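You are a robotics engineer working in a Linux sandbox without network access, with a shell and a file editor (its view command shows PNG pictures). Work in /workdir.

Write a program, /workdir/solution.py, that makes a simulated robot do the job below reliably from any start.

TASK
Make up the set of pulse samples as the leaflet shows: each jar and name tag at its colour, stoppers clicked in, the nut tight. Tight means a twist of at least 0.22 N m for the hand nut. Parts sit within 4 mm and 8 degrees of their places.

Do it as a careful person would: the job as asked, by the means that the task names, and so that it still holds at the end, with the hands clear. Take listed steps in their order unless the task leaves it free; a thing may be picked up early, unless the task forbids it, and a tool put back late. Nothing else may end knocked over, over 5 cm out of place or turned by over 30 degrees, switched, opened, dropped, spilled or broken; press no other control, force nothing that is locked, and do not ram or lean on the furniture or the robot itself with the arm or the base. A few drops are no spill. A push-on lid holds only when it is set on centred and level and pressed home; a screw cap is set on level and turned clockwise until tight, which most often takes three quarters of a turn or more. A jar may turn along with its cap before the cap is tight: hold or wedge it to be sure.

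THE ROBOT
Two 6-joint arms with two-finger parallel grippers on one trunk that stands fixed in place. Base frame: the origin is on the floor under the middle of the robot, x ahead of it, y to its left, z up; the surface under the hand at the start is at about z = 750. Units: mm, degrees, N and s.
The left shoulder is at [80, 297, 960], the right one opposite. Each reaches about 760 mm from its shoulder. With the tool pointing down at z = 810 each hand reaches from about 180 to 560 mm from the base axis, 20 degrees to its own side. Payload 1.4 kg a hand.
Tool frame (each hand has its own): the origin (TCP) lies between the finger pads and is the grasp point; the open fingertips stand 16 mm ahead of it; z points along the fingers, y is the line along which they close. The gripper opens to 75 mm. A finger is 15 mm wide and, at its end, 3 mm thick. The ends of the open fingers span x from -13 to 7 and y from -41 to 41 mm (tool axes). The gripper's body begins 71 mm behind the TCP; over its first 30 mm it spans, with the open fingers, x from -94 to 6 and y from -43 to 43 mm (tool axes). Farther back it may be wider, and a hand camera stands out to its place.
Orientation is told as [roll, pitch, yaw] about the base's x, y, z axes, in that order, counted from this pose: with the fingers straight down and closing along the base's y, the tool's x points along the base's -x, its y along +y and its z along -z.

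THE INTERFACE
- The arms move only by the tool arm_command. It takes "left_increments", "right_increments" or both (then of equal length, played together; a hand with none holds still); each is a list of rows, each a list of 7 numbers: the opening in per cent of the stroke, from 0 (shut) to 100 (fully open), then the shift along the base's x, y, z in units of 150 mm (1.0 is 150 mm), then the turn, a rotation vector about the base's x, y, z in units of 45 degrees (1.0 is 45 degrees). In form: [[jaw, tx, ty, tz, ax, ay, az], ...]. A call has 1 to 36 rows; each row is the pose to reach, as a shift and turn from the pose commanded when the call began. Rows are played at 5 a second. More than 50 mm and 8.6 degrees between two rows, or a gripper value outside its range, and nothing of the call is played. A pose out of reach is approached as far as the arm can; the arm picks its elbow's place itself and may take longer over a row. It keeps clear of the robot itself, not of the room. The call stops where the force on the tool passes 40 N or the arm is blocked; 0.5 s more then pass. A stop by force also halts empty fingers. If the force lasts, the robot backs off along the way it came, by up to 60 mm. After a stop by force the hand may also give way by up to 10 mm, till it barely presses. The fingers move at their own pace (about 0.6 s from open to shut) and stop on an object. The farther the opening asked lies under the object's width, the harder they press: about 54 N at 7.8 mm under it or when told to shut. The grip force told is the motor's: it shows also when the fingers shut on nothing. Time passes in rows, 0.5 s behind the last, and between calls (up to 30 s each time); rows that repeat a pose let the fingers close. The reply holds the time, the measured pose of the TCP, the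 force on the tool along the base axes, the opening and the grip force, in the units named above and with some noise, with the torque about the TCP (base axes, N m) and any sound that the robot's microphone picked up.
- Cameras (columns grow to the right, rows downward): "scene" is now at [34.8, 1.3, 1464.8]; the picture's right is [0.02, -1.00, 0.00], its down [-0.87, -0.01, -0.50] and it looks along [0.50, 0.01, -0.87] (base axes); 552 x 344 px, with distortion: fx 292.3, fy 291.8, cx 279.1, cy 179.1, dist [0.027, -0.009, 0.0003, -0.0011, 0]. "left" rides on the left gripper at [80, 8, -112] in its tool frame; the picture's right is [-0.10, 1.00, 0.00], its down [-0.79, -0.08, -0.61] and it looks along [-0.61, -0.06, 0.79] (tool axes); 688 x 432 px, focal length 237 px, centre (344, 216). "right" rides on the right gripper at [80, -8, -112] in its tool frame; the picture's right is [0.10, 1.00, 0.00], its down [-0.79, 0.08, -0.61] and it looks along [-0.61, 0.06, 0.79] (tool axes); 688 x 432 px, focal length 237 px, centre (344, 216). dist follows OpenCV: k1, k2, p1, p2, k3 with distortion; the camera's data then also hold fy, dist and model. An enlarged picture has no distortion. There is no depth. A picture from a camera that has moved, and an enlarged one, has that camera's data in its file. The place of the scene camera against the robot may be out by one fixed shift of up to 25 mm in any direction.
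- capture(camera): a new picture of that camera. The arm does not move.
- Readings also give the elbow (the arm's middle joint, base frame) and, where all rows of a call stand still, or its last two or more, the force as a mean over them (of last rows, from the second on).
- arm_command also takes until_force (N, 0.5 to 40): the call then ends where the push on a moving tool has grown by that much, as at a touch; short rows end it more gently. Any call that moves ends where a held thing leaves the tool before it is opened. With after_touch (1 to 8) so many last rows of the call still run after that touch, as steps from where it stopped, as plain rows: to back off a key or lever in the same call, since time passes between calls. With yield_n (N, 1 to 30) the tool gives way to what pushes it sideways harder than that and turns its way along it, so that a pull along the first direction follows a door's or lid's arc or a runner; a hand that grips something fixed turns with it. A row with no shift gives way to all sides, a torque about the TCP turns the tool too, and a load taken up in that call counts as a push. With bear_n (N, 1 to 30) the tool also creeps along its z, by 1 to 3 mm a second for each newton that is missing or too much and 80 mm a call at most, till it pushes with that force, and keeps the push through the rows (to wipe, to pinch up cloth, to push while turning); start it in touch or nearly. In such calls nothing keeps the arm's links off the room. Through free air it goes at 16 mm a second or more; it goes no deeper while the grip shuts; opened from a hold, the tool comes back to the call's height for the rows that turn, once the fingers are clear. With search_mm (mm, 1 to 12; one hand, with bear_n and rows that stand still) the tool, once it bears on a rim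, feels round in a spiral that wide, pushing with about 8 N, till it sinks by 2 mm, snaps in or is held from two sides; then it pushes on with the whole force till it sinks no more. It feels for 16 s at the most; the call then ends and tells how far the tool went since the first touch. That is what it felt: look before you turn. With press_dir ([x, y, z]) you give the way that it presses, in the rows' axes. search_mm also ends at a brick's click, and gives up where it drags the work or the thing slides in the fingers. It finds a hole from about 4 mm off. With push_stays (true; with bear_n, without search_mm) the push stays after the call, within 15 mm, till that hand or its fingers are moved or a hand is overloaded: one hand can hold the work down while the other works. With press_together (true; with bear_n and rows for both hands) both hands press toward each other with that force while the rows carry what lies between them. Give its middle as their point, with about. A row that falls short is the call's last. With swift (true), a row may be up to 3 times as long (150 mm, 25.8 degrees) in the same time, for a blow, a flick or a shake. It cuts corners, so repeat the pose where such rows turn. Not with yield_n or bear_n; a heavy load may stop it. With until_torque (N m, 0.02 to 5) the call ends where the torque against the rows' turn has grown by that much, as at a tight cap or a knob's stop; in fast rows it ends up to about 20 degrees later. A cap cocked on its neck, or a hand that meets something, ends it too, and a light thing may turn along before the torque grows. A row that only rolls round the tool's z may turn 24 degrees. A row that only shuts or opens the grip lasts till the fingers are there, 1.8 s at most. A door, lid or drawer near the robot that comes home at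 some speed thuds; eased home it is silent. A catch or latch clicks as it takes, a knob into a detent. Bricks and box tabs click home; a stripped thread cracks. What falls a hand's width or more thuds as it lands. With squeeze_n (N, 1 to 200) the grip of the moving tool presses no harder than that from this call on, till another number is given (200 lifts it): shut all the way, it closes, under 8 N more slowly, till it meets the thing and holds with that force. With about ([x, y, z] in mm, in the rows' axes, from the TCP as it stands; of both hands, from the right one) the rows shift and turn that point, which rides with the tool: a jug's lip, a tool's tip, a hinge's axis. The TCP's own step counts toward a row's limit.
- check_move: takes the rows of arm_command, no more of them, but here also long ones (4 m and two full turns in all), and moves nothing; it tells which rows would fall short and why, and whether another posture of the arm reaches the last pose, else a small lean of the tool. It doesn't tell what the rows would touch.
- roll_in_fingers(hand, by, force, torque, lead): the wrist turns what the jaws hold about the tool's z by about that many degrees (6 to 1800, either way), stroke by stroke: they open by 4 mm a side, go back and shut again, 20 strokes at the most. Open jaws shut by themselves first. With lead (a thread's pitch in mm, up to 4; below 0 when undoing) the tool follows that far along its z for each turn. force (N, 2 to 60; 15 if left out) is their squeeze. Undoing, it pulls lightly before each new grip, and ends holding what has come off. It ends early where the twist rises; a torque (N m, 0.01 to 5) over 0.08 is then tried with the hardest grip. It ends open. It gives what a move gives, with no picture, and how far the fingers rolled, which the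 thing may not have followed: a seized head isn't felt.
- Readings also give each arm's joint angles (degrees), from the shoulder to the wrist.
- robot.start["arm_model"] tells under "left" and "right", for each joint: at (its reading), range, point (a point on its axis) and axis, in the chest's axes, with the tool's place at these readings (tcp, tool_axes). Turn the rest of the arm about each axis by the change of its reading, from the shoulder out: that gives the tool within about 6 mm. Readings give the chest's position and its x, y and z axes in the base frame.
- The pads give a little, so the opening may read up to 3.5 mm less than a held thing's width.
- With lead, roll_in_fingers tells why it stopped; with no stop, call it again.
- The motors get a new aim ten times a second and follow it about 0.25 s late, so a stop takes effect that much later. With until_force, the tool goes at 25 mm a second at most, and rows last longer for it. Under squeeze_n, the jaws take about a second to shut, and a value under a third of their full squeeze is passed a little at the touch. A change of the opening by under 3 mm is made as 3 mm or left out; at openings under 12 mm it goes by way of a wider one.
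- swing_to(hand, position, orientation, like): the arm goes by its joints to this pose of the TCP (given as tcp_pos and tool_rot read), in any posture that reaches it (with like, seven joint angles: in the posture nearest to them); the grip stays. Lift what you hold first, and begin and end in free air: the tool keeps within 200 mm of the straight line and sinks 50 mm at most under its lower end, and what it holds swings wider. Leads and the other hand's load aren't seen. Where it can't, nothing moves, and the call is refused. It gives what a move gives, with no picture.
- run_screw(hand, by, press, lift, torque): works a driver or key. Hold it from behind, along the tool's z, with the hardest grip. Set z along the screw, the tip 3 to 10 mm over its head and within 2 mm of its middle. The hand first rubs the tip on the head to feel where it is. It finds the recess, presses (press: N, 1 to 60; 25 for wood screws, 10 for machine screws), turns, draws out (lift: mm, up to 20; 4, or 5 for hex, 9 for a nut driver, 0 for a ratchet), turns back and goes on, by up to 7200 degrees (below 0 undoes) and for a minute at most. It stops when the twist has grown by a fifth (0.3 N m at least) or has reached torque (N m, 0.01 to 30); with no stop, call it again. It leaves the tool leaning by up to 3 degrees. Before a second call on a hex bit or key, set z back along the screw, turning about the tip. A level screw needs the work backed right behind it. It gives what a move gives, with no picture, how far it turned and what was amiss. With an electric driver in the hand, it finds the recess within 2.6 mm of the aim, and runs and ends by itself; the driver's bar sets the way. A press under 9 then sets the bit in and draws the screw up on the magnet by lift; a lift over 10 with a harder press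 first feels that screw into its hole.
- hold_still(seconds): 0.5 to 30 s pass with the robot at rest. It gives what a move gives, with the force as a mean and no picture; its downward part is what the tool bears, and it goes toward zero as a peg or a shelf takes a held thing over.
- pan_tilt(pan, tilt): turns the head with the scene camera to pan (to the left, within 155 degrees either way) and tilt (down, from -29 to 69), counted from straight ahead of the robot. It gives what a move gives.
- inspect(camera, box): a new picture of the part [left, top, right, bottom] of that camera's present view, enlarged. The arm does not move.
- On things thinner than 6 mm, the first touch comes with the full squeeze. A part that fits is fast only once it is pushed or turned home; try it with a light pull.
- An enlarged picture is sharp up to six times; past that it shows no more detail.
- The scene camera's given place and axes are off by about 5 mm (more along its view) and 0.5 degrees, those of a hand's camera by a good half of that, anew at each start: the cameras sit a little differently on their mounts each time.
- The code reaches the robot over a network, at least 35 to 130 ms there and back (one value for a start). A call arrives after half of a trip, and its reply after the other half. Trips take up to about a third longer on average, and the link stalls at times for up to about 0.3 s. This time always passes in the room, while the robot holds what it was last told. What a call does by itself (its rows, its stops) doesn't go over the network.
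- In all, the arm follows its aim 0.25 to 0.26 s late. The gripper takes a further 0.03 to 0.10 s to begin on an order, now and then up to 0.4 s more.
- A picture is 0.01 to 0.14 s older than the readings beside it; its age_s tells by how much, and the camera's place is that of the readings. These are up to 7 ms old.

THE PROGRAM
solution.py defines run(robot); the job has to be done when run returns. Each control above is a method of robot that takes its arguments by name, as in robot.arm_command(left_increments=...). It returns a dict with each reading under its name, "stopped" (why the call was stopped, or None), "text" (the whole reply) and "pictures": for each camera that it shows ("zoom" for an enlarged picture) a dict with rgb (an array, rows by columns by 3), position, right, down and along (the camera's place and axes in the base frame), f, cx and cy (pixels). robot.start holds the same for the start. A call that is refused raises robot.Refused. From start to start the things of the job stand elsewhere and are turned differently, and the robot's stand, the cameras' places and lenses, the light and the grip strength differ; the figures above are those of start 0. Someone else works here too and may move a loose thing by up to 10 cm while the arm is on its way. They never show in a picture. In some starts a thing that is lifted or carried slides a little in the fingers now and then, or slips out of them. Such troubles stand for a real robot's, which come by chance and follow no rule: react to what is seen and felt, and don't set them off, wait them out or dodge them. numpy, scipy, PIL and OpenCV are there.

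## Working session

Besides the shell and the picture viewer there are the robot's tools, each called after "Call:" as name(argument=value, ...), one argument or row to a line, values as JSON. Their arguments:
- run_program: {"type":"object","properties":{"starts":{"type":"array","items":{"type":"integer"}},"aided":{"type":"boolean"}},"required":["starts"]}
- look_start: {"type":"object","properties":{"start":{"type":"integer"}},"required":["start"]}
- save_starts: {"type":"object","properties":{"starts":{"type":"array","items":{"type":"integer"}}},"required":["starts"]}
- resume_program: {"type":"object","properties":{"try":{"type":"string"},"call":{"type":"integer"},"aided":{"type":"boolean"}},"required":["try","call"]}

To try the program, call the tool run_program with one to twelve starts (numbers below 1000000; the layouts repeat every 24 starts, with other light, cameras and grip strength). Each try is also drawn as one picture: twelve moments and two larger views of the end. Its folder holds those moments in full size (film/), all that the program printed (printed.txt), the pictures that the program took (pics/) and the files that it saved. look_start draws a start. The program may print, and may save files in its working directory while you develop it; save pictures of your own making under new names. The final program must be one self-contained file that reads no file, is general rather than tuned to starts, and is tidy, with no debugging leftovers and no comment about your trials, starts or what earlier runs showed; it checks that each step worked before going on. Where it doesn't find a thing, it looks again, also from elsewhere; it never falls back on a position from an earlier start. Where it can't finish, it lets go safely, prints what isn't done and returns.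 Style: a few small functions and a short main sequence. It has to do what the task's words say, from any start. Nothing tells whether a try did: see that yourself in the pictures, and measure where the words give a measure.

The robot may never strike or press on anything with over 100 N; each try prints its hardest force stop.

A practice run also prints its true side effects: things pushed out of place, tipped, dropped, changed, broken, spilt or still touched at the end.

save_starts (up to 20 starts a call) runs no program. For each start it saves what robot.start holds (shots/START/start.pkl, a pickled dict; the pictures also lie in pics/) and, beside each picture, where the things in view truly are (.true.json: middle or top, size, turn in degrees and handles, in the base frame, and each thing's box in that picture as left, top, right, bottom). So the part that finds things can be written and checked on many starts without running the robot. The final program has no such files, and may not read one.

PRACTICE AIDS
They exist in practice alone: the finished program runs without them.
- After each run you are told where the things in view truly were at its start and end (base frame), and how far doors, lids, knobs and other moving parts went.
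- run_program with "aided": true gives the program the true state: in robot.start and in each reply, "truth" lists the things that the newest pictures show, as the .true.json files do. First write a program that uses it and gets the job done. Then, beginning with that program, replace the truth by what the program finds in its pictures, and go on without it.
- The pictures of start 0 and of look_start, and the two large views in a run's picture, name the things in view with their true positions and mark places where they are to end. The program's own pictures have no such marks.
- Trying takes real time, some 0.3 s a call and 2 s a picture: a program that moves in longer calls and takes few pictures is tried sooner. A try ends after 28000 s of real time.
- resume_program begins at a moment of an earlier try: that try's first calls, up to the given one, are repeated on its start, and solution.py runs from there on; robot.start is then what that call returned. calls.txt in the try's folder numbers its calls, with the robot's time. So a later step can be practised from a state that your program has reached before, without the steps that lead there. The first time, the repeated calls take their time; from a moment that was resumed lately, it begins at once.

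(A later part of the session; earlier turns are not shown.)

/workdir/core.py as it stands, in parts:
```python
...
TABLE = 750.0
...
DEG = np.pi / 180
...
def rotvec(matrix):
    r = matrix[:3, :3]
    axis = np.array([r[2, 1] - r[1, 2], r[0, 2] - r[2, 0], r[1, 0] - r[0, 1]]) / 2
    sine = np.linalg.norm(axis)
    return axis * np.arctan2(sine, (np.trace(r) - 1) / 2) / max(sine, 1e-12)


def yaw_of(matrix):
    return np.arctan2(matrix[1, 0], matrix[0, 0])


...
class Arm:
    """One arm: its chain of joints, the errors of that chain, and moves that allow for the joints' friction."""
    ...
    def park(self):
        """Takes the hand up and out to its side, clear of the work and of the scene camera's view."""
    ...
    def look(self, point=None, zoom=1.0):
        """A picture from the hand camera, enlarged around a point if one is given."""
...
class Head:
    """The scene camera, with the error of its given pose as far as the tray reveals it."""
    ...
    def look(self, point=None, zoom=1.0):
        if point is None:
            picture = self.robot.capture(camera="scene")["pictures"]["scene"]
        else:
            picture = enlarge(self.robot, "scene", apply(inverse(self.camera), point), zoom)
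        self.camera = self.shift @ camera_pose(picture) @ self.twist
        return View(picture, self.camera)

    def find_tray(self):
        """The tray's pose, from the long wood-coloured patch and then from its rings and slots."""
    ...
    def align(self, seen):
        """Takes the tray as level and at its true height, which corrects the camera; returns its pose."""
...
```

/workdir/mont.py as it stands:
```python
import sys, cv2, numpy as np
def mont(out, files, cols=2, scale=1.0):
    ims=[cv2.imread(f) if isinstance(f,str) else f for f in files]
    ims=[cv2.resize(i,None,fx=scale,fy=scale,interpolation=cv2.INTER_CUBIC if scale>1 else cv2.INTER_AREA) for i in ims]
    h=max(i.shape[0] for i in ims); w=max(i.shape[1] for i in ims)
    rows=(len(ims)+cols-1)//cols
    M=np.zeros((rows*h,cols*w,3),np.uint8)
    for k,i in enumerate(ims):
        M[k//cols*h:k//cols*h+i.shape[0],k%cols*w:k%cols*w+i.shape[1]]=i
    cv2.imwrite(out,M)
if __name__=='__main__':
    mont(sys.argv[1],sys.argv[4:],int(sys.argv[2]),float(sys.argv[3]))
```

```bash
cd /workdir && cat build.sh && cat src/a_base.py && cat src/b_vision.py
```

```text
#!/bin/bash
cd /workdir; cat src/*.py > core.py
"""Makes up the pulse sample set: jars, stoppers, name tags, keeper bar and hand nut.

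Lengths are in mm and poses are 4x4 matrices. The pose of a part is that of the middle of its foot.
Each arm is calibrated by looking at the tray, and every grasp and fit is steered by its hand camera.
"""
import cv2
import numpy as np
from scipy.optimize import least_squares

TABLE = 750.0
TRAY_TOP = 769.5
COLOURS = ("black", "red", "green", "yellow", "white", "orange")
POCKET_Y = dict(zip(COLOURS, (182.0, 116.0, 50.0, -50.0, -116.0, -182.0)))
SLOT_X = -46.0
RGB = dict(black=(52, 53, 55), red=(158, 48, 48), green=(58, 135, 62), yellow=(185, 155, 35),
           white=(195, 195, 185), orange=(190, 95, 35), wood=(165, 130, 72), flank=(100, 80, 38),
           mat=(80, 110, 90), slot=(55, 38, 15), brown=(90, 58, 44), finger=(35, 35, 35))
DOWN = np.diag([-1.0, 1.0, -1.0, 1.0])
DEG = np.pi / 180


class Trouble(Exception):
    """A step that did not work."""


# ---------------------------------------------------------------- geometry

def pose(shift=(0, 0, 0), turn=(0, 0, 0)):
    """The pose with this shift and rotation vector."""
    result = np.eye(4)
    result[:3, :3] = cv2.Rodrigues(np.array(turn, float))[0]
    result[:3, 3] = shift
    return result


def at(x=0.0, y=0.0, z=0.0, yaw=0.0):
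    return pose((x, y, z), (0, 0, yaw))


def rotvec(matrix):
    r = matrix[:3, :3]
    axis = np.array([r[2, 1] - r[1, 2], r[0, 2] - r[2, 0], r[1, 0] - r[0, 1]]) / 2
    sine = np.linalg.norm(axis)
    return axis * np.arctan2(sine, (np.trace(r) - 1) / 2) / max(sine, 1e-12)


def yaw_of(matrix):
    return np.arctan2(matrix[1, 0], matrix[0, 0])


def inverse(matrix):
    return np.linalg.inv(matrix)


def apply(matrix, points):
    return np.asarray(points, float) @ matrix[:3, :3].T + matrix[:3, 3]


def gap(start, goal):
    """The shift and rotation vector that lead from one pose to another, in the outer frame."""
    return np.r_[goal[:3, 3] - start[:3, 3], rotvec(goal[:3, :3] @ start[:3, :3].T)]


def moved(start, step):
    result = pose(start[:3, 3] + step[:3], step[3:])
    result[:3, :3] = result[:3, :3] @ start[:3, :3]
    return result


def raised(matrix, height):
    return at(z=height) @ matrix


def frame(axes, origin):
    """The pose whose axes come nearest to these three rounded ones."""
    u, _, v = np.linalg.svd(np.transpose(axes))
    result = pose(origin)
    result[:3, :3] = u @ v
    return result


def from_angles(position, angles):
    roll, pitch, yaw = np.radians(angles)
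    return at(*position, yaw) @ pose(turn=(0, pitch, 0)) @ pose(turn=(roll, 0, 0)) @ DOWN


def to_angles(matrix):
    r = matrix @ DOWN
    return np.degrees([np.arctan2(r[2, 1], r[2, 2]), -np.arcsin(r[2, 0]), yaw_of(r)])


def pointing(position, heading, tilt):
    """A tool pose whose fingers point down, tilted forward along the heading."""
    return at(*position, heading) @ pose(turn=(0, -tilt, 0)) @ DOWN


# ---------------------------------------------------------------- pictures

def shade(name):
    return np.log(np.array(RGB[name]) + 12.0)


def camera_pose(picture):
    return frame([picture["right"], picture["down"], picture["along"]], picture["position"])


def project(lens, points):
    """Pixels of points given in the camera's frame."""
    x, y = np.moveaxis(points[..., :2] / np.maximum(points[..., 2:], 1.0), -1, 0)
    if "dist" in lens:
        k1, k2, p1, p2, k3 = lens["dist"]
        r = np.minimum(x * x + y * y, 2.5)
        g = 1 + k1 * r + k2 * r ** 2 + k3 * r ** 3
        x, y = x * g + 2 * p1 * x * y + p2 * (r + 2 * x * x), y * g + p1 * (r + 2 * y * y) + 2 * p2 * x * y
    return np.stack([x * lens["f"] + lens["cx"], y * lens.get("fy", lens["f"]) + lens["cy"]], -1) - 0.5


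def enlarge(robot, camera, middle, zoom):
    """An enlarged picture around a point given in the camera's frame."""
    lens = robot.start["pictures"][camera]
    size = np.array(lens["rgb"].shape[1::-1])
    half = size / zoom / 2
    centre = np.clip(project(lens, middle), half, size - half)
    box = [int(round(v)) for v in np.r_[centre - half, centre + half]]
    return robot.inspect(camera=camera, box=box)["pictures"]["zoom"]


def finger_back(z):
    """How far the wedge of a finger reaches along the tool's x."""
    return np.interp(z, [-48, -35, -14, 16], [-94, -68, -38, -7])


def finger_thickness(z):
    return np.interp(z, [-48, -12, 16], [22, 7, 2.5])


class View:
    """A picture in log colour with its camera's pose; for a hand camera also the tool's pose and opening."""

    def __init__(self, picture, camera, tool=None, opening=0.0):
        self.lens, self.camera, self.tool, self.opening = picture, camera, tool, opening
        self.image = cv2.GaussianBlur(np.log(picture["rgb"].astype(np.float32) + 12), (0, 0), 0.7)
        self.eye = camera[:3, 3]

    def pixels(self, points):
        return project(self.lens, apply(inverse(self.camera), points))

    def scale(self, point):
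        """Pixels to the millimetre at a point."""
        return self.lens["f"] / max(apply(inverse(self.camera), point)[2], 30.0)

    def sample(self, pixels, image=None):
        image = self.image if image is None else image
        grid = pixels.astype(np.float32)
        return cv2.remap(image, grid[..., 0], grid[..., 1], cv2.INTER_LINEAR, borderMode=cv2.BORDER_REPLICATE)

    def shows(self, points):
        """Which points are inside the picture and not behind the gripper."""
        pixels = self.pixels(points)
        seen = (pixels > 3).all(-1) & (pixels < np.array(self.image.shape[1::-1]) - 4).all(-1)
        seen &= apply(inverse(self.camera), points)[..., 2] > 20
        if self.tool is not None:
            eye, ends = apply(inverse(self.tool), self.eye), apply(inverse(self.tool), points)
            for level in (-90, -75, -62, -50, -40, -30, -22, -15, -8, -2, 4, 9, 13, 17):
                share = (level - eye[2]) / np.maximum(ends[..., 2] - eye[2], 1e-3)
                x, y, _ = np.moveaxis(eye + share[..., None] * (ends - eye), -1, 0)
                side = np.abs(y) - self.opening / 2
                solid = (side > -1.5) & (side < finger_thickness(level) + 3) if level > -60 else side < 25
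                seen &= ~(solid & (share < 1) & (x < 8) & (x > finger_back(level) - 2))
        return seen


# ---------------------------------------------------------------- outlines and their fit

def arc(centre, radius, count, first=0.0, last=360.0, outward=1):
    """Edge points, each with its tangent and the way out of the face that it bounds."""
    angle = np.radians(first + (last - first) * (np.arange(count) + 0.5) / count)
    ray = np.c_[np.cos(angle), np.sin(angle), 0 * angle]
    return np.stack([np.array(centre) + radius * ray, np.cross([0, 0, 1], ray), outward * ray], 1)


def line(first, last, outward, count):
    first, along = np.array(first, float), np.subtract(last, first)
    return np.array([(first + along * (k + 0.5) / count, along / np.linalg.norm(along), outward)
                     for k in range(count)])


def between(edges, inside, outside):
    """Edges with the change of colour that is to be met across them."""
    change = np.broadcast_to(shade(outside) - shade(inside), (len(edges), 1, 3))
    return np.concatenate([edges, change], 1)


def tray_outline():
    parts = [between(line((34.6, -212, 0), (34.6, 212, 0), (1, 0, 0), 50), "wood", "mat"),
             between(line((-61, -212, -1), (-61, 212, -1), (-1, 0, 0), 60), "wood", "flank")]
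    for colour, y in POCKET_Y.items():
        parts += [between(arc((0, y, 0), 30.85, 48), colour, "wood"),
                  between(arc((0, y, 0), 25.15, 24), "wood", colour)]
        for s in (1, -1):
            x, z = SLOT_X + 3.15 * s, -0.7 - 0.3 * s
            parts += [between(line((x, y - 20, z), (x, y + 20, z), (s, 0, 0), 10), "slot", "wood"),
                      between(line((-48, y + 22.7 * s, -0.8), (-44, y + 22.7 * s, -0.8), (0, s, 0), 3),
                              "slot", "wood")]
    parts += [between(line((-52, 221.6 * s, -0.2), (26, 221.6 * s, -0.2), (0, s, 0), 16), "wood", "mat")
              for s in (1, -1)]
    return np.concatenate(parts)


def finger_outline():
    """The outline of the fully opened fingers, in the tool's frame."""
    parts = []
    for s in (1, -1):
        parts += [line((5.5, 40.9 * s, 14), (5.5, 45.1 * s, -9.5), (0, s, 0), 14),
                  line((5.5, 46.1 * s, -13.1), (5.3, 57.2 * s, -39.3), (0, s, 0), 14),
                  line((5.5, 39.3 * s, 15.9), (5.5, 40.2 * s, 15.9), (0, 0, 1), 4),
                  line((-8.7, 38.1 * s, 14.6), (-37, 39.6 * s, -13.4), (0, -s, 0), 14)]
    return between(np.concatenate(parts), "finger", "mat")


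TRAY = tray_outline()


def drawn(view, outline, where):
    """Pixels, outward normals in the picture and visibility of an outline at a pose."""
    points = apply(where, outline[:, 0])
    pixels = view.pixels(points)
    along, out = (view.pixels(points + 0.1 * outline[:, k] @ where[:3, :3].T) - pixels for k in (1, 2))
    normals = np.c_[along[:, 1], -along[:, 0]]
    normals *= np.sign((normals * out).sum(1, keepdims=True)) / (np.linalg.norm(normals, axis=1)[:, None] + 1e-12)
    return pixels, normals, view.shows(points)


def likeness(change, wanted):
    """How much of the wanted change of colour a change holds, less what it holds besides."""
    size = np.linalg.norm(wanted, axis=-1)
    along = (change * wanted).sum(-1) / size
    return (along - np.sqrt(np.maximum((change ** 2).sum(-1) - along ** 2, 0))) / size


def find_edges(view, pixels, normals, wanted, reach, face=None):
    """Where the edge lies along each normal, and whether it is a clear one.

    An edge is the wanted change of colour or, given a map of the face's colour, any step out of that face.
    """
    steps = np.arange(-2 * int(reach + 3), 2 * int(reach + 3) + 1) / 2
    spots = pixels[:, None] + steps[:, None] * normals[:, None]
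    profile = view.sample(spots)
    change = profile[:, 6:] - profile[:, :-6]
    if face is None:
        score = np.minimum(likeness(change, wanted[:, None]), 1.2)
    else:
        member = view.sample(spots, face)
        step = np.tanh(np.linalg.norm(change, axis=2) / 0.35)
        score = step * member[:, :-6] * (1 - 0.4 * member[:, 6:])
    best = np.argmax(score * (1 - 0.3 * (steps[3:-3] / reach) ** 2), 1)
    rows = np.arange(len(best))
    slope = (np.diff(np.exp(profile), axis=1) * change[rows, best][:, None]).sum(2)
    middles = steps[:-1] + 0.25
    weight = np.maximum(slope, 0) ** 2 * (np.abs(middles - steps[best + 3][:, None]) < 2.1)
    return (weight * middles).sum(1) / (weight.sum(1) + 1e-9), score[rows, best] > 0.2


def fit(view, outline, guess, spread, reaches=(8, 5, 3, 2), face=None):
    """The pose at which an outline lies on the picture's edges, and the share and number of points that do.

    spread tells how far each of the guess's six freedoms may be off (mm, degrees), in the thing's own axes.
    """
    stiffness = (0.5 / (np.array(spread, float) * [1, 1, 1, DEG, DEG, DEG])) ** 2
    where, good, seen = guess, np.zeros(0), np.zeros(0)
    for reach in reaches:
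        pixels, normals, seen = drawn(view, outline, where)
        if seen.sum() < 10:
            return guess, 0.0, 0
        offset, clear = find_edges(view, pixels[seen], normals[seen], outline[seen, -1], reach, face)
        targets = (pixels[seen] + offset[:, None] * normals[seen])[clear]
        normals, points = normals[seen][clear], outline[seen, 0][clear]
        for _ in range(4):
            now = view.pixels(apply(where, points))
            error = ((targets - now) * normals).sum(1)
            pull = np.transpose([((view.pixels(apply(where, points + 0.1 * axis)) - now) * normals).sum(1) * 10
                                 for axis in np.eye(3)])
            rows = np.c_[pull, np.cross(points, pull)]
            weight = 1 / (1 + (error / (0.25 * reach)) ** 2) ** 2
            drift = inverse(guess) @ where
            step = np.linalg.solve(rows.T @ (rows * weight[:, None]) + np.diag(stiffness),
                                   rows.T @ (error * weight) - stiffness * np.r_[drift[:3, 3], rotvec(drift)])
            where = where @ pose(step[:3], step[3:])
        good = np.abs(error) < 0.45 * reach
    return where, good.sum() / seen.sum(), int(good.sum())


def swivel(view, outline, guess, span):
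    """The guess, turned about the camera by up to span degrees to where the outline matches best."""
    _, normals, seen = drawn(view, outline, guess)
    keep = np.flatnonzero(seen)[::2]
    if len(keep) < 10:
        return guess
    points = apply(inverse(view.camera) @ guess, outline[keep, 0])
    image, offset = cv2.GaussianBlur(view.image, (0, 0), 1.0), 2 * normals[keep]
    grid = np.arange(-span, span + 0.01, 160 / view.lens["f"]) * DEG
    best, best_turn = -1.0, None
    for roll in np.arange(-span, span + 0.01, 1.5) * DEG:
        turns = np.array([pose(turn=(a, b, roll)) for a in grid for b in grid])
        pixels = project(view.lens, np.einsum("kij,nj->kni", turns[:, :3, :3], points))
        change = view.sample(pixels + offset, image) - view.sample(pixels - offset, image)
        score = np.clip(likeness(change, outline[keep, 3]), 0, 0.6).mean(1)
        if score.max() > best:
            best, best_turn = score.max(), turns[score.argmax()]
    return view.camera @ best_turn @ inverse(view.camera) @ guess
```

```bash
cd /workdir && cat src/c_arm.py && cat src/d_scene.py && cat solution.py && ls runs shots
```

```text
# ---------------------------------------------------------------- an arm

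class Arm:
    """One arm: its chain of joints, the errors of that chain, and moves that allow for the joints' friction."""

    JOINTS = [0, 1, 3, 4, 5, 6]
    # How far off each may be: base shift and turn, joint zeros, tool shift and turn, and the joints' play.
    DOUBT = np.r_[15, 15, 10, np.radians([0.6, 0.6, 0.1, 3, 1, 1, 3, 3, 3]), 1, 1, 1,
                  np.radians([0.3, 0.3, 0.3] + [0.04] * 6)]
    PLAY = np.radians([0.14, 0.04, 0.03, 0.06, 0.07, 0.09])

    def __init__(self, robot, name):
        self.robot, self.name, self.side = robot, name, 1 if name == "left" else -1
        model = robot.start["arm_model"][name]
        chest = frame(robot.start["chest axes"], robot.start["chest position"])
        self.zero = np.radians(model["at"])[self.JOINTS]
        self.limits = np.radians(model["range"])[self.JOINTS]
        self.points = apply(chest, model["point"])[self.JOINTS]
        axes = np.array(model["axis"])[self.JOINTS] @ chest[:3, :3].T
        self.axes = axes / np.linalg.norm(axes, axis=1)[:, None]
        self.home = chest @ frame(model["tool_axes"], model["tcp"])
        self.read_mount = inverse(self.home) @ camera_pose(robot.start["pictures"][name])
        self.mount = self.read_mount
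        self.errors, self.sightings = np.zeros(len(self.DOUBT)), []
        self.friction = np.radians([[0.5, 1.2, 1.1, 0.8, 0.7, 0.7]] * 2)
        self.way, self.jaw, self.parked = np.zeros(6), 100.0, False
        self.note(robot.start)
        self.command = self.chain(self.joints)[0]

    def chain(self, joints):
        """The pose that the robot reads at these joint angles, and its Jacobian."""
        link, axes, points = np.eye(4), [], []
        for axis, point, angle in zip(self.axes, self.points, joints - self.zero):
            axes.append(link[:3, :3] @ axis)
            points.append(apply(link, point))
            step = pose(turn=axis * angle)
            step[:3, 3] = point - step[:3, :3] @ point
            link = link @ step
        link = link @ self.home
        return link, np.r_[np.cross(axes, link[:3, 3] - np.array(points)).T, np.transpose(axes)]

    def unchain(self, goal, joints):
        """The joint angles that read as this pose, and how far they fall short (mm)."""
        weight = np.array([1, 1, 1, 200, 200, 200.0])
        for _ in range(25):
            now, jacobian = self.chain(joints)
            error, jacobian = gap(now, goal) * weight, jacobian * weight[:, None]
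            if np.abs(error).max() < 0.005:
                break
            step = np.linalg.solve(jacobian.T @ jacobian + 4 * np.eye(6), jacobian.T @ error)
            joints = np.clip(joints + step / max(1, np.abs(step).max() / 0.5), *self.limits.T)
        return joints, np.abs(error).max()

    def corrections(self, errors, way):
        return (pose(errors[:3], errors[3:6]), errors[6:12] - (self.PLAY + errors[18:]) * way,
                pose(errors[12:15], errors[15:18]))

    def tool(self, joints=None, way=None, errors=None):
        """Where the tool truly is, as far as the calibration knows."""
        base, zeros, flange = self.corrections(self.errors if errors is None else errors,
                                               self.way if way is None else way)
        return base @ self.chain((self.joints if joints is None else joints) + zeros)[0] @ flange

    def solve(self, goal, joints=None):
        """The joint readings that bring the tool truly to a pose, and how far they fall short (mm)."""
        base, zeros, flange = self.corrections(self.errors, self.way)
        if joints is None:
            heading = self.heading(goal[:3, 3])
            joints = np.r_[-self.side * heading, np.radians([45, 65, 55, 90, 0])]
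        joints, short = self.unchain(inverse(base) @ goal @ inverse(flange), joints + zeros)
        return joints - zeros, short

    def heading(self, point):
        return np.arctan2(point[1] - self.points[0, 1], point[0] - self.points[0, 0])

    def note(self, reply):
        """Takes in the readings of a reply."""
        read = from_angles(reply[self.name + "_tcp_pos"], reply[self.name + "_tool_rot"])
        self.joints = self.unchain(read, np.radians(reply[self.name + "_joint angles"])[self.JOINTS])[0]
        self.width = reply[self.name + "_width"]

    def play(self, commands, jaws=None, **options):
        """Plays commanded joint angles, one row each, and returns the last reply."""
        poses = [self.chain(joints)[0] for joints in commands]
        jaws = [self.jaw] * len(poses) if jaws is None else jaws
        rows, last = [], self.command
        for goal, jaw in zip(poses, jaws):
            step = gap(last, goal)
            count = int(max(np.linalg.norm(step[:3]) / 45, np.linalg.norm(step[3:]) / (8 * DEG))) + 1
            rows += [(moved(last, step * (k + 1) / count), jaw) for k in range(count)]
            last = goal
        self.parked = False
        for first in range(0, len(rows), 36):
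            steps = [[float(jaw), *(gap(self.command, goal) / np.repeat([150, 45 * DEG], 3)).tolist()]
                     for goal, jaw in rows[first:first + 36]]
            reply = self.robot.arm_command(**{self.name + "_increments": steps}, **options)
            self.note(reply)
            self.command, self.jaw = rows[first:first + 36][-1]
            if reply["stopped"]:
                self.command = self.chain(self.joints)[0]
                break
        return reply

    def follow(self, path, hold=4, free=True, **options):
        """Leads the joints along a path, each commanded ahead by what its friction will take."""
        commands, last, push = [], self.joints, np.zeros(6)
        for joints in path:
            push = np.clip(push + (joints - last) / (0.08 * DEG), -1, 1)
            self.way = np.clip(self.way + (joints - last) / self.PLAY, -1, 1)
            commands.append(joints + push * np.where(push > 0, *self.friction))
            last = joints
        before = self.joints
        reply = self.play(commands + commands[-1:] * hold, **options)
        if free and hold >= 3 and not reply["stopped"]:
            lag = np.clip((commands[-1] - self.joints) * push, 0.1 * DEG, 4 * DEG)
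            slid = np.abs(self.joints - before) > 0.1 * DEG
            for row, sign in enumerate((1, -1)):
                learn = (push == sign) & (slid | (np.abs(last - self.joints) > 0.15 * DEG))
                estimate = np.where(slid, lag, self.friction[row] + np.abs(last - self.joints))
                self.friction[row] += learn * 0.5 * (np.minimum(estimate, 4 * DEG) - self.friction[row])
        return reply

    def route(self, goals, pace):
        """Joint angles along straight lines through the goals, easing in and out of each."""
        path, start, joints = [], self.tool(), self.joints
        for goal in goals:
            step = gap(start, goal)
            count = int(max(np.linalg.norm(step[:3]), 5 * np.linalg.norm(step[3:]) / DEG) / pace) + 1
            for share in np.arange(1, count + 1) / count:
                eased = 0.5 * share + 0.25 * (1 - np.cos(np.pi * share))
                joints, short = self.solve(moved(start, step * eased), joints)
                path.append(joints)
            if short > 3:
                raise Trouble(f"the {self.name} arm cannot reach {goal[:3, 3].round()}")
            start = goal
        return path

    def move(self, *goals, pace=25.0, **options):
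        """Takes the tool through these poses, by about pace mm a row."""
        return self.follow(self.route(goals, pace), **options)

    def trim(self, goal, within=0.5, height=1.5, angle=1.0):
        """Brings the tool exactly over a pose; the last millimetres are made by the wrist alone."""
        for _ in range(7):
            error = gap(self.tool(), goal)
            sideways, turned = np.linalg.norm(error[:2]), np.abs(error[3:]) / DEG
            if sideways > 3 or abs(error[2]) > height or turned[:2].max() > 1.5 * max(angle, 0.7):
                self.move(goal)
            elif sideways > within or turned[2] > angle:
                jacobian = self.chain(self.joints)[1][np.ix_([0, 1, 5], [3, 4, 5])]
                step = np.linalg.solve(jacobian, error[[0, 1, 5]] * [1, 1, turned[2] > angle / 2])
                self.follow([self.joints + np.r_[0, 0, 0, step]])
            else:
                break

    def open_to(self, width, **options):
        """Sets the fingers to an opening (mm) while the arm stays where it is."""
        return self.play([self.joints] * 4, [np.clip(width / 0.75, 0, 100)] * 4, **options)

    def swing(self, goal):
        """A quick move through free air, after which the commanded pose is known again."""
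        command = self.chain(self.solve(goal)[0])[0]
        self.note(self.robot.swing_to(hand=self.name, position=command[:3, 3].tolist(),
                                      orientation=to_angles(command).tolist()))
        self.command, self.parked = command, False

    def park(self):
        """Takes the hand up and out to its side, clear of the work and of the scene camera's view."""
        if not self.parked:
            here = self.tool()
            if here[2, 3] < 890:
                self.move(raised(here, 900 - here[2, 3]), hold=0)
            self.swing(pointing((110, 490 * self.side, 990), 70 * DEG * self.side, 0))
            self.parked = True

    def look(self, point=None, zoom=1.0):
        """A picture from the hand camera, enlarged around a point if one is given."""
        if point is None:
            picture = self.robot.capture(camera=self.name)["pictures"][self.name]
        else:
            picture = enlarge(self.robot, self.name, apply(inverse(self.tool() @ self.mount), point), zoom)
        self.joints = self.unchain(camera_pose(picture) @ inverse(self.read_mount), self.joints)[0]
        return View(picture, self.tool() @ self.mount, self.tool(), self.width)

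    def find_fingers(self):
        """Learns where the camera sits from its picture of the open fingers; True if they were clear."""
        view = self.look(apply(self.tool(), (0, 0, -10)), 2.6)
        bare = View(view.lens, self.read_mount)
        guess = np.eye(4)
        for reaches in ((26, 18, 12), (8, 5, 3, 3)):
            guess, share, _ = fit(bare, finger_outline(), guess, (6, 6, 6, 0.2, 0.2, 0.2), reaches)
        if share > 0.6:
            self.mount = inverse(guess) @ self.read_mount
        return share > 0.6

    def learn(self, camera):
        """Fits the arm's errors anew, with one more true pose of its camera."""
        self.sightings.append((self.joints, self.way, camera))

        def misfit(errors):
            gaps = [gap(self.tool(joints, way, errors) @ self.mount, seen) for joints, way, seen in self.sightings]
            return np.r_[(gaps / np.repeat([0.7, 0.17 * DEG], 3)).ravel(), errors / self.DOUBT]

        self.errors = least_squares(misfit, self.errors, x_scale=self.DOUBT, max_nfev=8).x


def calibrate(arm, tray):
    """Looks at the tray from a range of postures and learns the arm's errors from it."""
    # The tool's place before the tray's middle (x, y to the arm's side, z), its heading, tilt and lean.
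    stands = ((-110, 140, 170, 0, 0, 0), (-60, 200, 135, -35, 5, 12), (-110, 30, 130, 0, 20, -15),
              (-20, 40, 150, -35, 25, 0), (-150, 190, 120, 10, -8, -12), (-10, 170, 125, -50, 12, -10),
              (-70, -20, 125, 20, 22, 12), (-70, 120, 115, 25, 10, 0))
    fingers = False
    for x, y, z, heading, tilt, lean in stands:
        place = apply(tray, (x, y * arm.side, z))
        goal = pointing(place, heading * DEG * arm.side, tilt * DEG) @ pose(turn=(lean * DEG * arm.side, 0, 0))
        if arm.solve(goal)[1] > 0.1:
            continue
        if not fingers:
            arm.swing(goal)
            arm.open_to(75)
            fingers = arm.find_fingers()
            arm.jaw = 0
        arm.move(goal, hold=5)
        view = arm.look()
        guess = swivel(view, TRAY, tray, 9 if not arm.sightings else 3)
        seen, share, count = fit(view, TRAY, guess, (30, 30, 30, 6, 6, 6), (8, 6, 4, 3, 2, 2))
        if share > 0.55 and count > 200:
            arm.learn(tray @ inverse(seen) @ view.camera)
    arm.park()
    if not fingers or len(arm.sightings) < 4:
        raise Trouble(f"the {arm.name} hand camera cannot make out its fingers and the tray")


# ---------------------------------------------------------------- the scene camera

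def from_above(view, xs, ys, height, image=None):
    """The picture laid onto a level plane, one row for each x and one column for each y."""
    points = np.stack(np.broadcast_arrays(xs[:, None], ys[None], height), -1)
    return view.sample(view.pixels(points), image)


def tint(colours):
    return colours - colours.mean(-1, keepdims=True)


class Head:
    """The scene camera, with the error of its given pose as far as the tray reveals it."""

    def __init__(self, robot):
        self.robot = robot
        self.shift, self.twist = np.eye(4), np.eye(4)
        self.camera = camera_pose(robot.start["pictures"]["scene"])

    def look(self, point=None, zoom=1.0):
        if point is None:
            picture = self.robot.capture(camera="scene")["pictures"]["scene"]
        else:
            picture = enlarge(self.robot, "scene", apply(inverse(self.camera), point), zoom)
        self.camera = self.shift @ camera_pose(picture) @ self.twist
        return View(picture, self.camera)

    def find_tray(self):
        """The tray's pose, from the long wood-coloured patch and then from its rings and slots."""
        view = self.look()
        xs, ys = np.arange(250, 680, 2.0), np.arange(-480, 480, 2.0)
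        top = tint(from_above(view, xs, ys, TRAY_TOP))
        top -= np.median(top, (0, 1))
        wood = cv2.morphologyEx((top @ [1, 0, -1] > 0.5).astype(np.uint8), cv2.MORPH_CLOSE, np.ones((3, 3)))
        patches = cv2.findContours(wood, cv2.RETR_EXTERNAL, cv2.CHAIN_APPROX_NONE)[0]
        for patch in sorted(patches, key=cv2.contourArea, reverse=True)[:2]:
            spots = np.argwhere(cv2.drawContours(0 * wood, [patch], 0, 1, -1)) * 2.0 + [xs[0], ys[0]]
            across = np.linalg.eigh(np.cov(spots.T))[1][:, 0]
            guess = at(*spots.mean(0), TRAY_TOP, np.arctan(across[1] / across[0])) @ at(x=16)
            view = self.look(guess[:3, 3], 2.6)
            seen, share, _ = fit(view, TRAY, swivel(view, TRAY, guess, 3), (30, 30, 20, 0.4, 0.4, 5),
                                 (8, 6, 4, 3, 2, 2))
            if share > 0.45:
                return seen
        return None

    def align(self, seen):
        """Takes the tray as level and at its true height, which corrects the camera; returns its pose."""
        tray = at(*seen[:2, 3], TRAY_TOP, yaw_of(seen))
        given = inverse(self.shift) @ self.camera @ inverse(self.twist)
        self.camera = tray @ inverse(seen) @ self.camera
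        self.shift = pose(self.camera[:3, 3] - given[:3, 3])
        self.twist = inverse(self.shift @ given) @ self.camera
        return tray


import sys; sys.path.insert(0,'/workdir')
import pickle
from core import *
np.set_printoptions(precision=2,suppress=True,linewidth=200)
def run(robot):
    arms=[Arm(robot,h) for h in ('left','right')]; head=Head(robot)
    for a in arms: a.park()
    seen=head.find_tray(); tray=head.align(seen)
    print('tray',tray[:3,3],yaw_of(tray)/DEG,'shift',head.shift[:3,3],rotvec(head.twist)/DEG)
    views=[head.look()]+[head.look(apply(tray,p),2.6) for p in ((-60,380,0),(150,380,0),(120,0,0),(-60,-380,0),(150,-380,0))]
    pickle.dump((tray,[(v.lens,v.camera) for v in views]),open('survey.pkl','wb'))
    for a in arms:
        learn=a.learn
        def spy(cam,a=a,learn=learn):
            e=gap(a.tool()@a.mount,cam); print('  pre',e[:3],e[3:]/DEG); learn(cam)
        a.learn=spy
        calibrate(a,tray)
        e=a.errors; print(a.name,len(a.sightings),'base',e[:3],e[3:6]/DEG,'j',e[6:12]/DEG,'tool',e[12:15],e[15:18]/DEG,'mount',a.mount[:3,3]-a.read_mount[:3,3],'fr',a.friction.ravel()/DEG)
runs:
003_start0
004_start0
005_start0
006_start0
007_start0
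008_start0
009_start0
009_start13

shots:
0
1
10
11
12
13
14
15
16
17
18
19
2
20
21
22
23
3
4
5
6
7
8
9
```

View /workdir/start0/pics/000_scene.png

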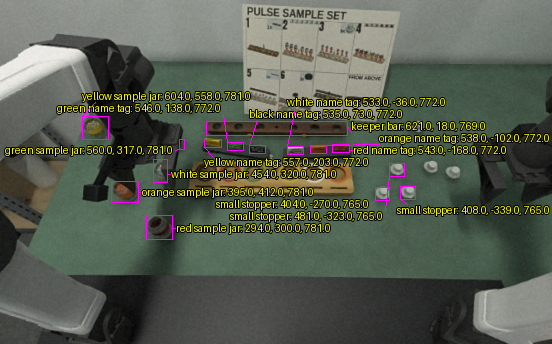

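```bash
cd /workdir && cat > tmp/show_survey.py <<'EOF'
import sys,pickle,cv2,numpy as np
sys.path.insert(0,'/workdir')
from mont import mont
tray,views=pickle.load(open(sys.argv[1],'rb'))
mont(sys.argv[2],[v[0]['rgb'][...,::-1].copy() for v in views],3,1.0)
EOF
python3 tmp/show_survey.py runs/009_start0/survey.pkl tmp/s0.png; python3 tmp/show_survey.py runs/009_start13/survey.pkl tmp/s13.png; ls runs/009_start0; python3 -c "
import json;d=json.load(open('shots/0/pics/000_scene.true.json'));print(json.dumps(d)[:3000])"
```

```text
calls.txt
film
film.png
pics
printed.txt
solution.py
survey.pkl
{"time_s": 0.0, "things": [{"name": "black sample jar", "centre": [562.0, 396.0, 781.0], "size": [45.0, 45.0, 62.0], "yaw": -13.0, "tilt": 0, "foot_top_z": [750.0, 812.0]}, {"name": "black name tag", "centre": [535.0, 73.0, 772.0], "size": [44.0, 5.0, 36.0], "yaw": -100.0, "tilt": 0, "foot_top_z": [754.0, 790.0], "box": [249, 145, 265, 153]}, {"name": "red sample jar", "centre": [294.0, 300.0, 781.0], "size": [45.0, 45.0, 62.0], "yaw": 163.0, "tilt": 0, "foot_top_z": [750.0, 812.0], "box": [146, 215, 172, 239]}, {"name": "red name tag", "centre": [543.0, -168.0, 772.0], "size": [44.0, 5.0, 36.0], "yaw": -86.0, "tilt": 0, "foot_top_z": [754.0, 790.0], "box": [332, 144, 349, 152]}, {"name": "green sample jar", "centre": [560.0, 317.0, 781.0], "size": [45.0, 45.0, 62.0], "yaw": -130.0, "tilt": 0, "foot_top_z": [750.0, 812.0], "box": [179, 139, 184, 149]}, {"name": "green name tag", "centre": [546.0, 138.0, 772.0], "size": [44.0, 5.0, 36.0], "yaw": -100.0, "tilt": 0, "foot_top_z": [754.0, 790.0], "box": [227, 142, 243, 150]}, {"name": "yellow sample jar", "centre": [604.0, 558.0, 781.0], "size": [45.0, 45.0, 62.0], "yaw": 9.0, "tilt": 0, "foot_top_z": [750.0, 812.0], "box": [82, 116,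 108, 139]}, {"name": "yellow name tag", "centre": [557.0, 203.0, 772.0], "size": [44.0, 5.0, 36.0], "yaw": -100.0, "tilt": 0, "foot_top_z": [754.0, 790.0], "box": [204, 139, 221, 147]}, {"name": "white sample jar", "centre": [454.0, 320.0, 781.0], "size": [45.0, 45.0, 62.0], "yaw": -173.0, "tilt": 0, "foot_top_z": [750.0, 812.0], "box": [153, 159, 167, 182]}, {"name": "white name tag", "centre": [533.0, -36.0, 772.0], "size": [44.0, 5.0, 36.0], "yaw": -86.0, "tilt": 0, "foot_top_z": [754.0, 790.0], "box": [287, 146, 303, 154]}, {"name": "orange sample jar", "centre": [395.0, 412.0, 781.0], "size": [45.0, 45.0, 62.0], "yaw": -101.0, "tilt": 0, "foot_top_z": [750.0, 812.0], "box": [111, 181, 138, 202]}, {"name": "orange name tag", "centre": [538.0, -102.0, 772.0], "size": [44.0, 5.0, 36.0], "yaw": -86.0, "tilt": 0, "foot_top_z": [754.0, 790.0], "box": [310, 145, 326, 153]}, {"name": "keeper bar", "centre": [621.0, 18.0, 769.0], "size": [424.0, 40.0, 10.0], "yaw": -90.0, "tilt": 0, "foot_top_z": [764.0, 774.0], "box": [206, 121, 347, 135]}, {"name": "small stopper", "centre": [404.0, -270.0, 765.0], "size": [37.0, 37.0, 30.0], "yaw": 65.0, "tilt": 0, "foot_top_z": [750.0, 780.0], "box": [375, 187, 389, 200]}, {"name": "small stopper", "centre": [408.0, -339.0, 765.0], "size": [37.0, 37.0, 30.0], "yaw": 80.0, "tilt": 0, "foot_top_z": [750.0, 780.0], "box": [400, 186, 415, 199]}, {"name": "small stopper", "centre": [481.0, -323.0, 765.0], "size": [37.0, 37.0, 30.0], "yaw": 33.0, "tilt": 0, "foot_top_z": [750.0, 780.0], "box": [389, 163, 404, 176]}]}
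```

View /workdir/tmp/s0.png

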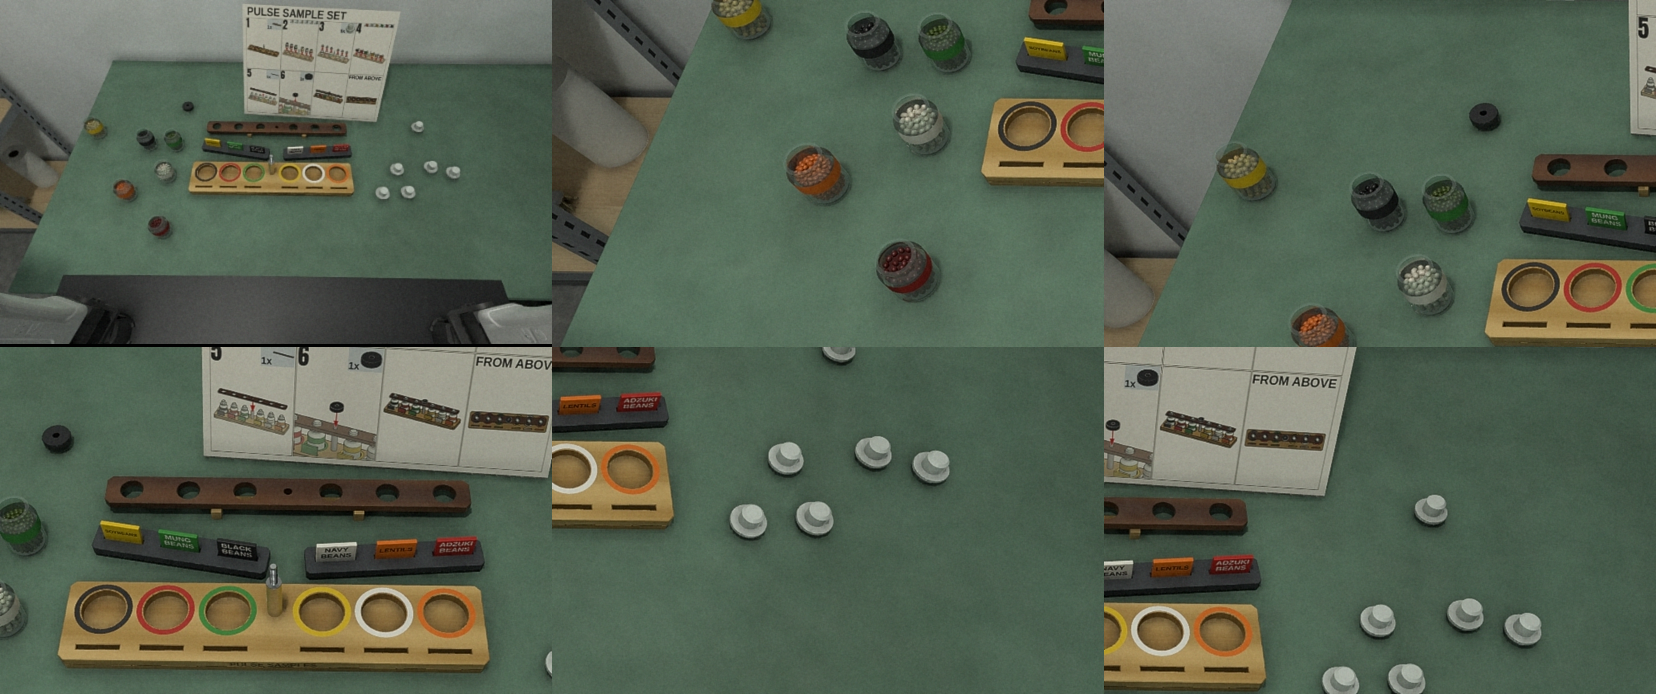

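View /workdir/tmp/s13.png

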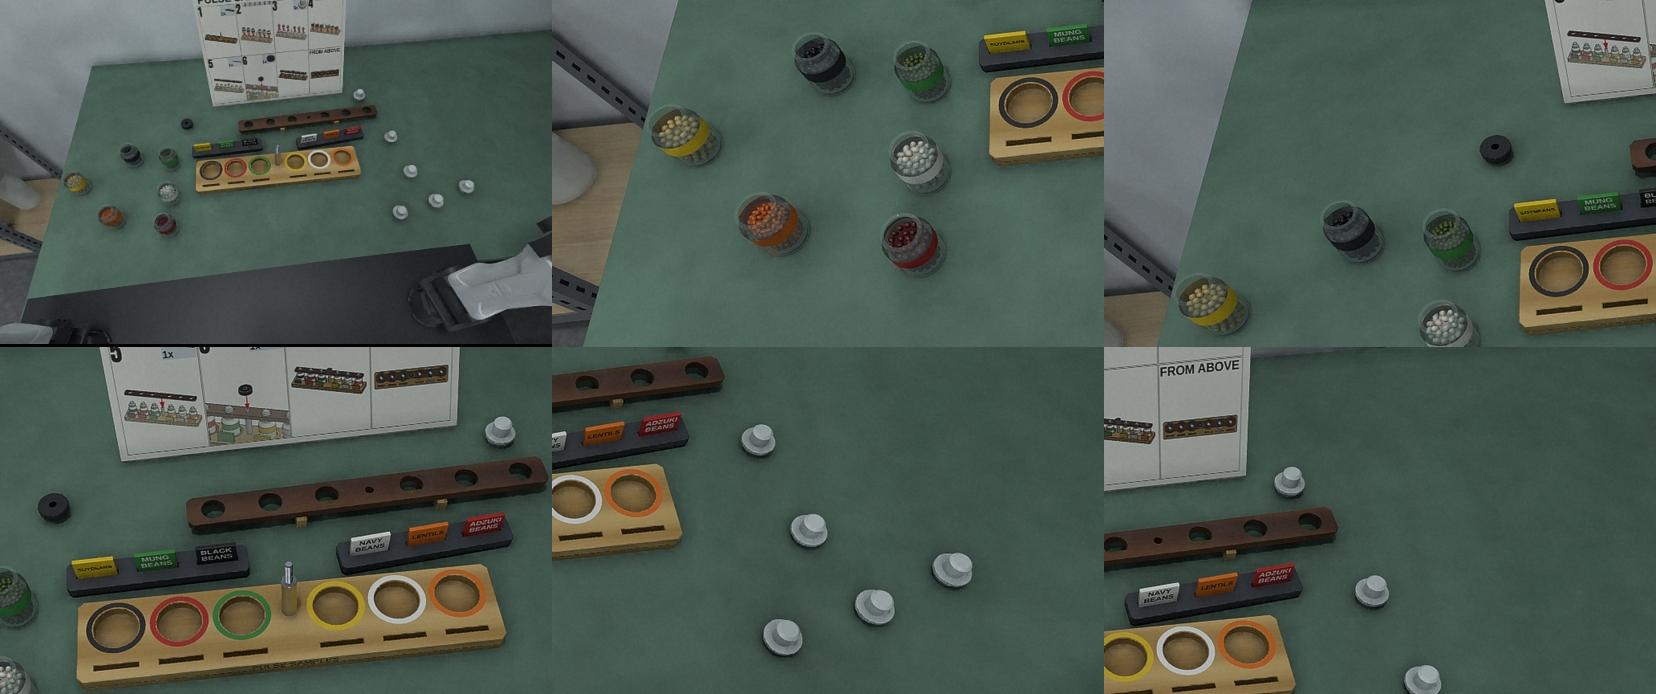

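```bash
cd /workdir && cat > solution.py <<'EOF'
import sys; sys.path.insert(0,'/workdir')
import pickle
from core import *
np.set_printoptions(precision=2,suppress=True,linewidth=200)
class Spy:
    def __init__(s,r): s.r=r; s.start=r.start; s.Refused=r.Refused; s.truth=[r.start.get('truth')]
    def __getattr__(s,n):
        f=getattr(s.r,n)
        def g(**k):
            rep=f(**k); s.truth.append(rep.get('truth')); return rep
        return g
def run(robot):
    robot=Spy(robot)
    arms=[Arm(robot,h) for h in ('left','right')]; head=Head(robot)
    for a in arms: a.park()
    seen=head.find_tray(); tray=head.align(seen)
    print('tray',tray[:3,3],yaw_of(tray)/DEG,'shift',head.shift[:3,3],rotvec(head.twist)/DEG)
    views=[head.look()]+[head.look(np.array((x,y,TABLE)),2.6) for x in (320,600) for y in (430,0,-430)]
    pickle.dump((tray,[(v.lens,v.camera) for v in views],robot.truth),open('survey.pkl','wb'))
EOF
```

```text
(no output)
```

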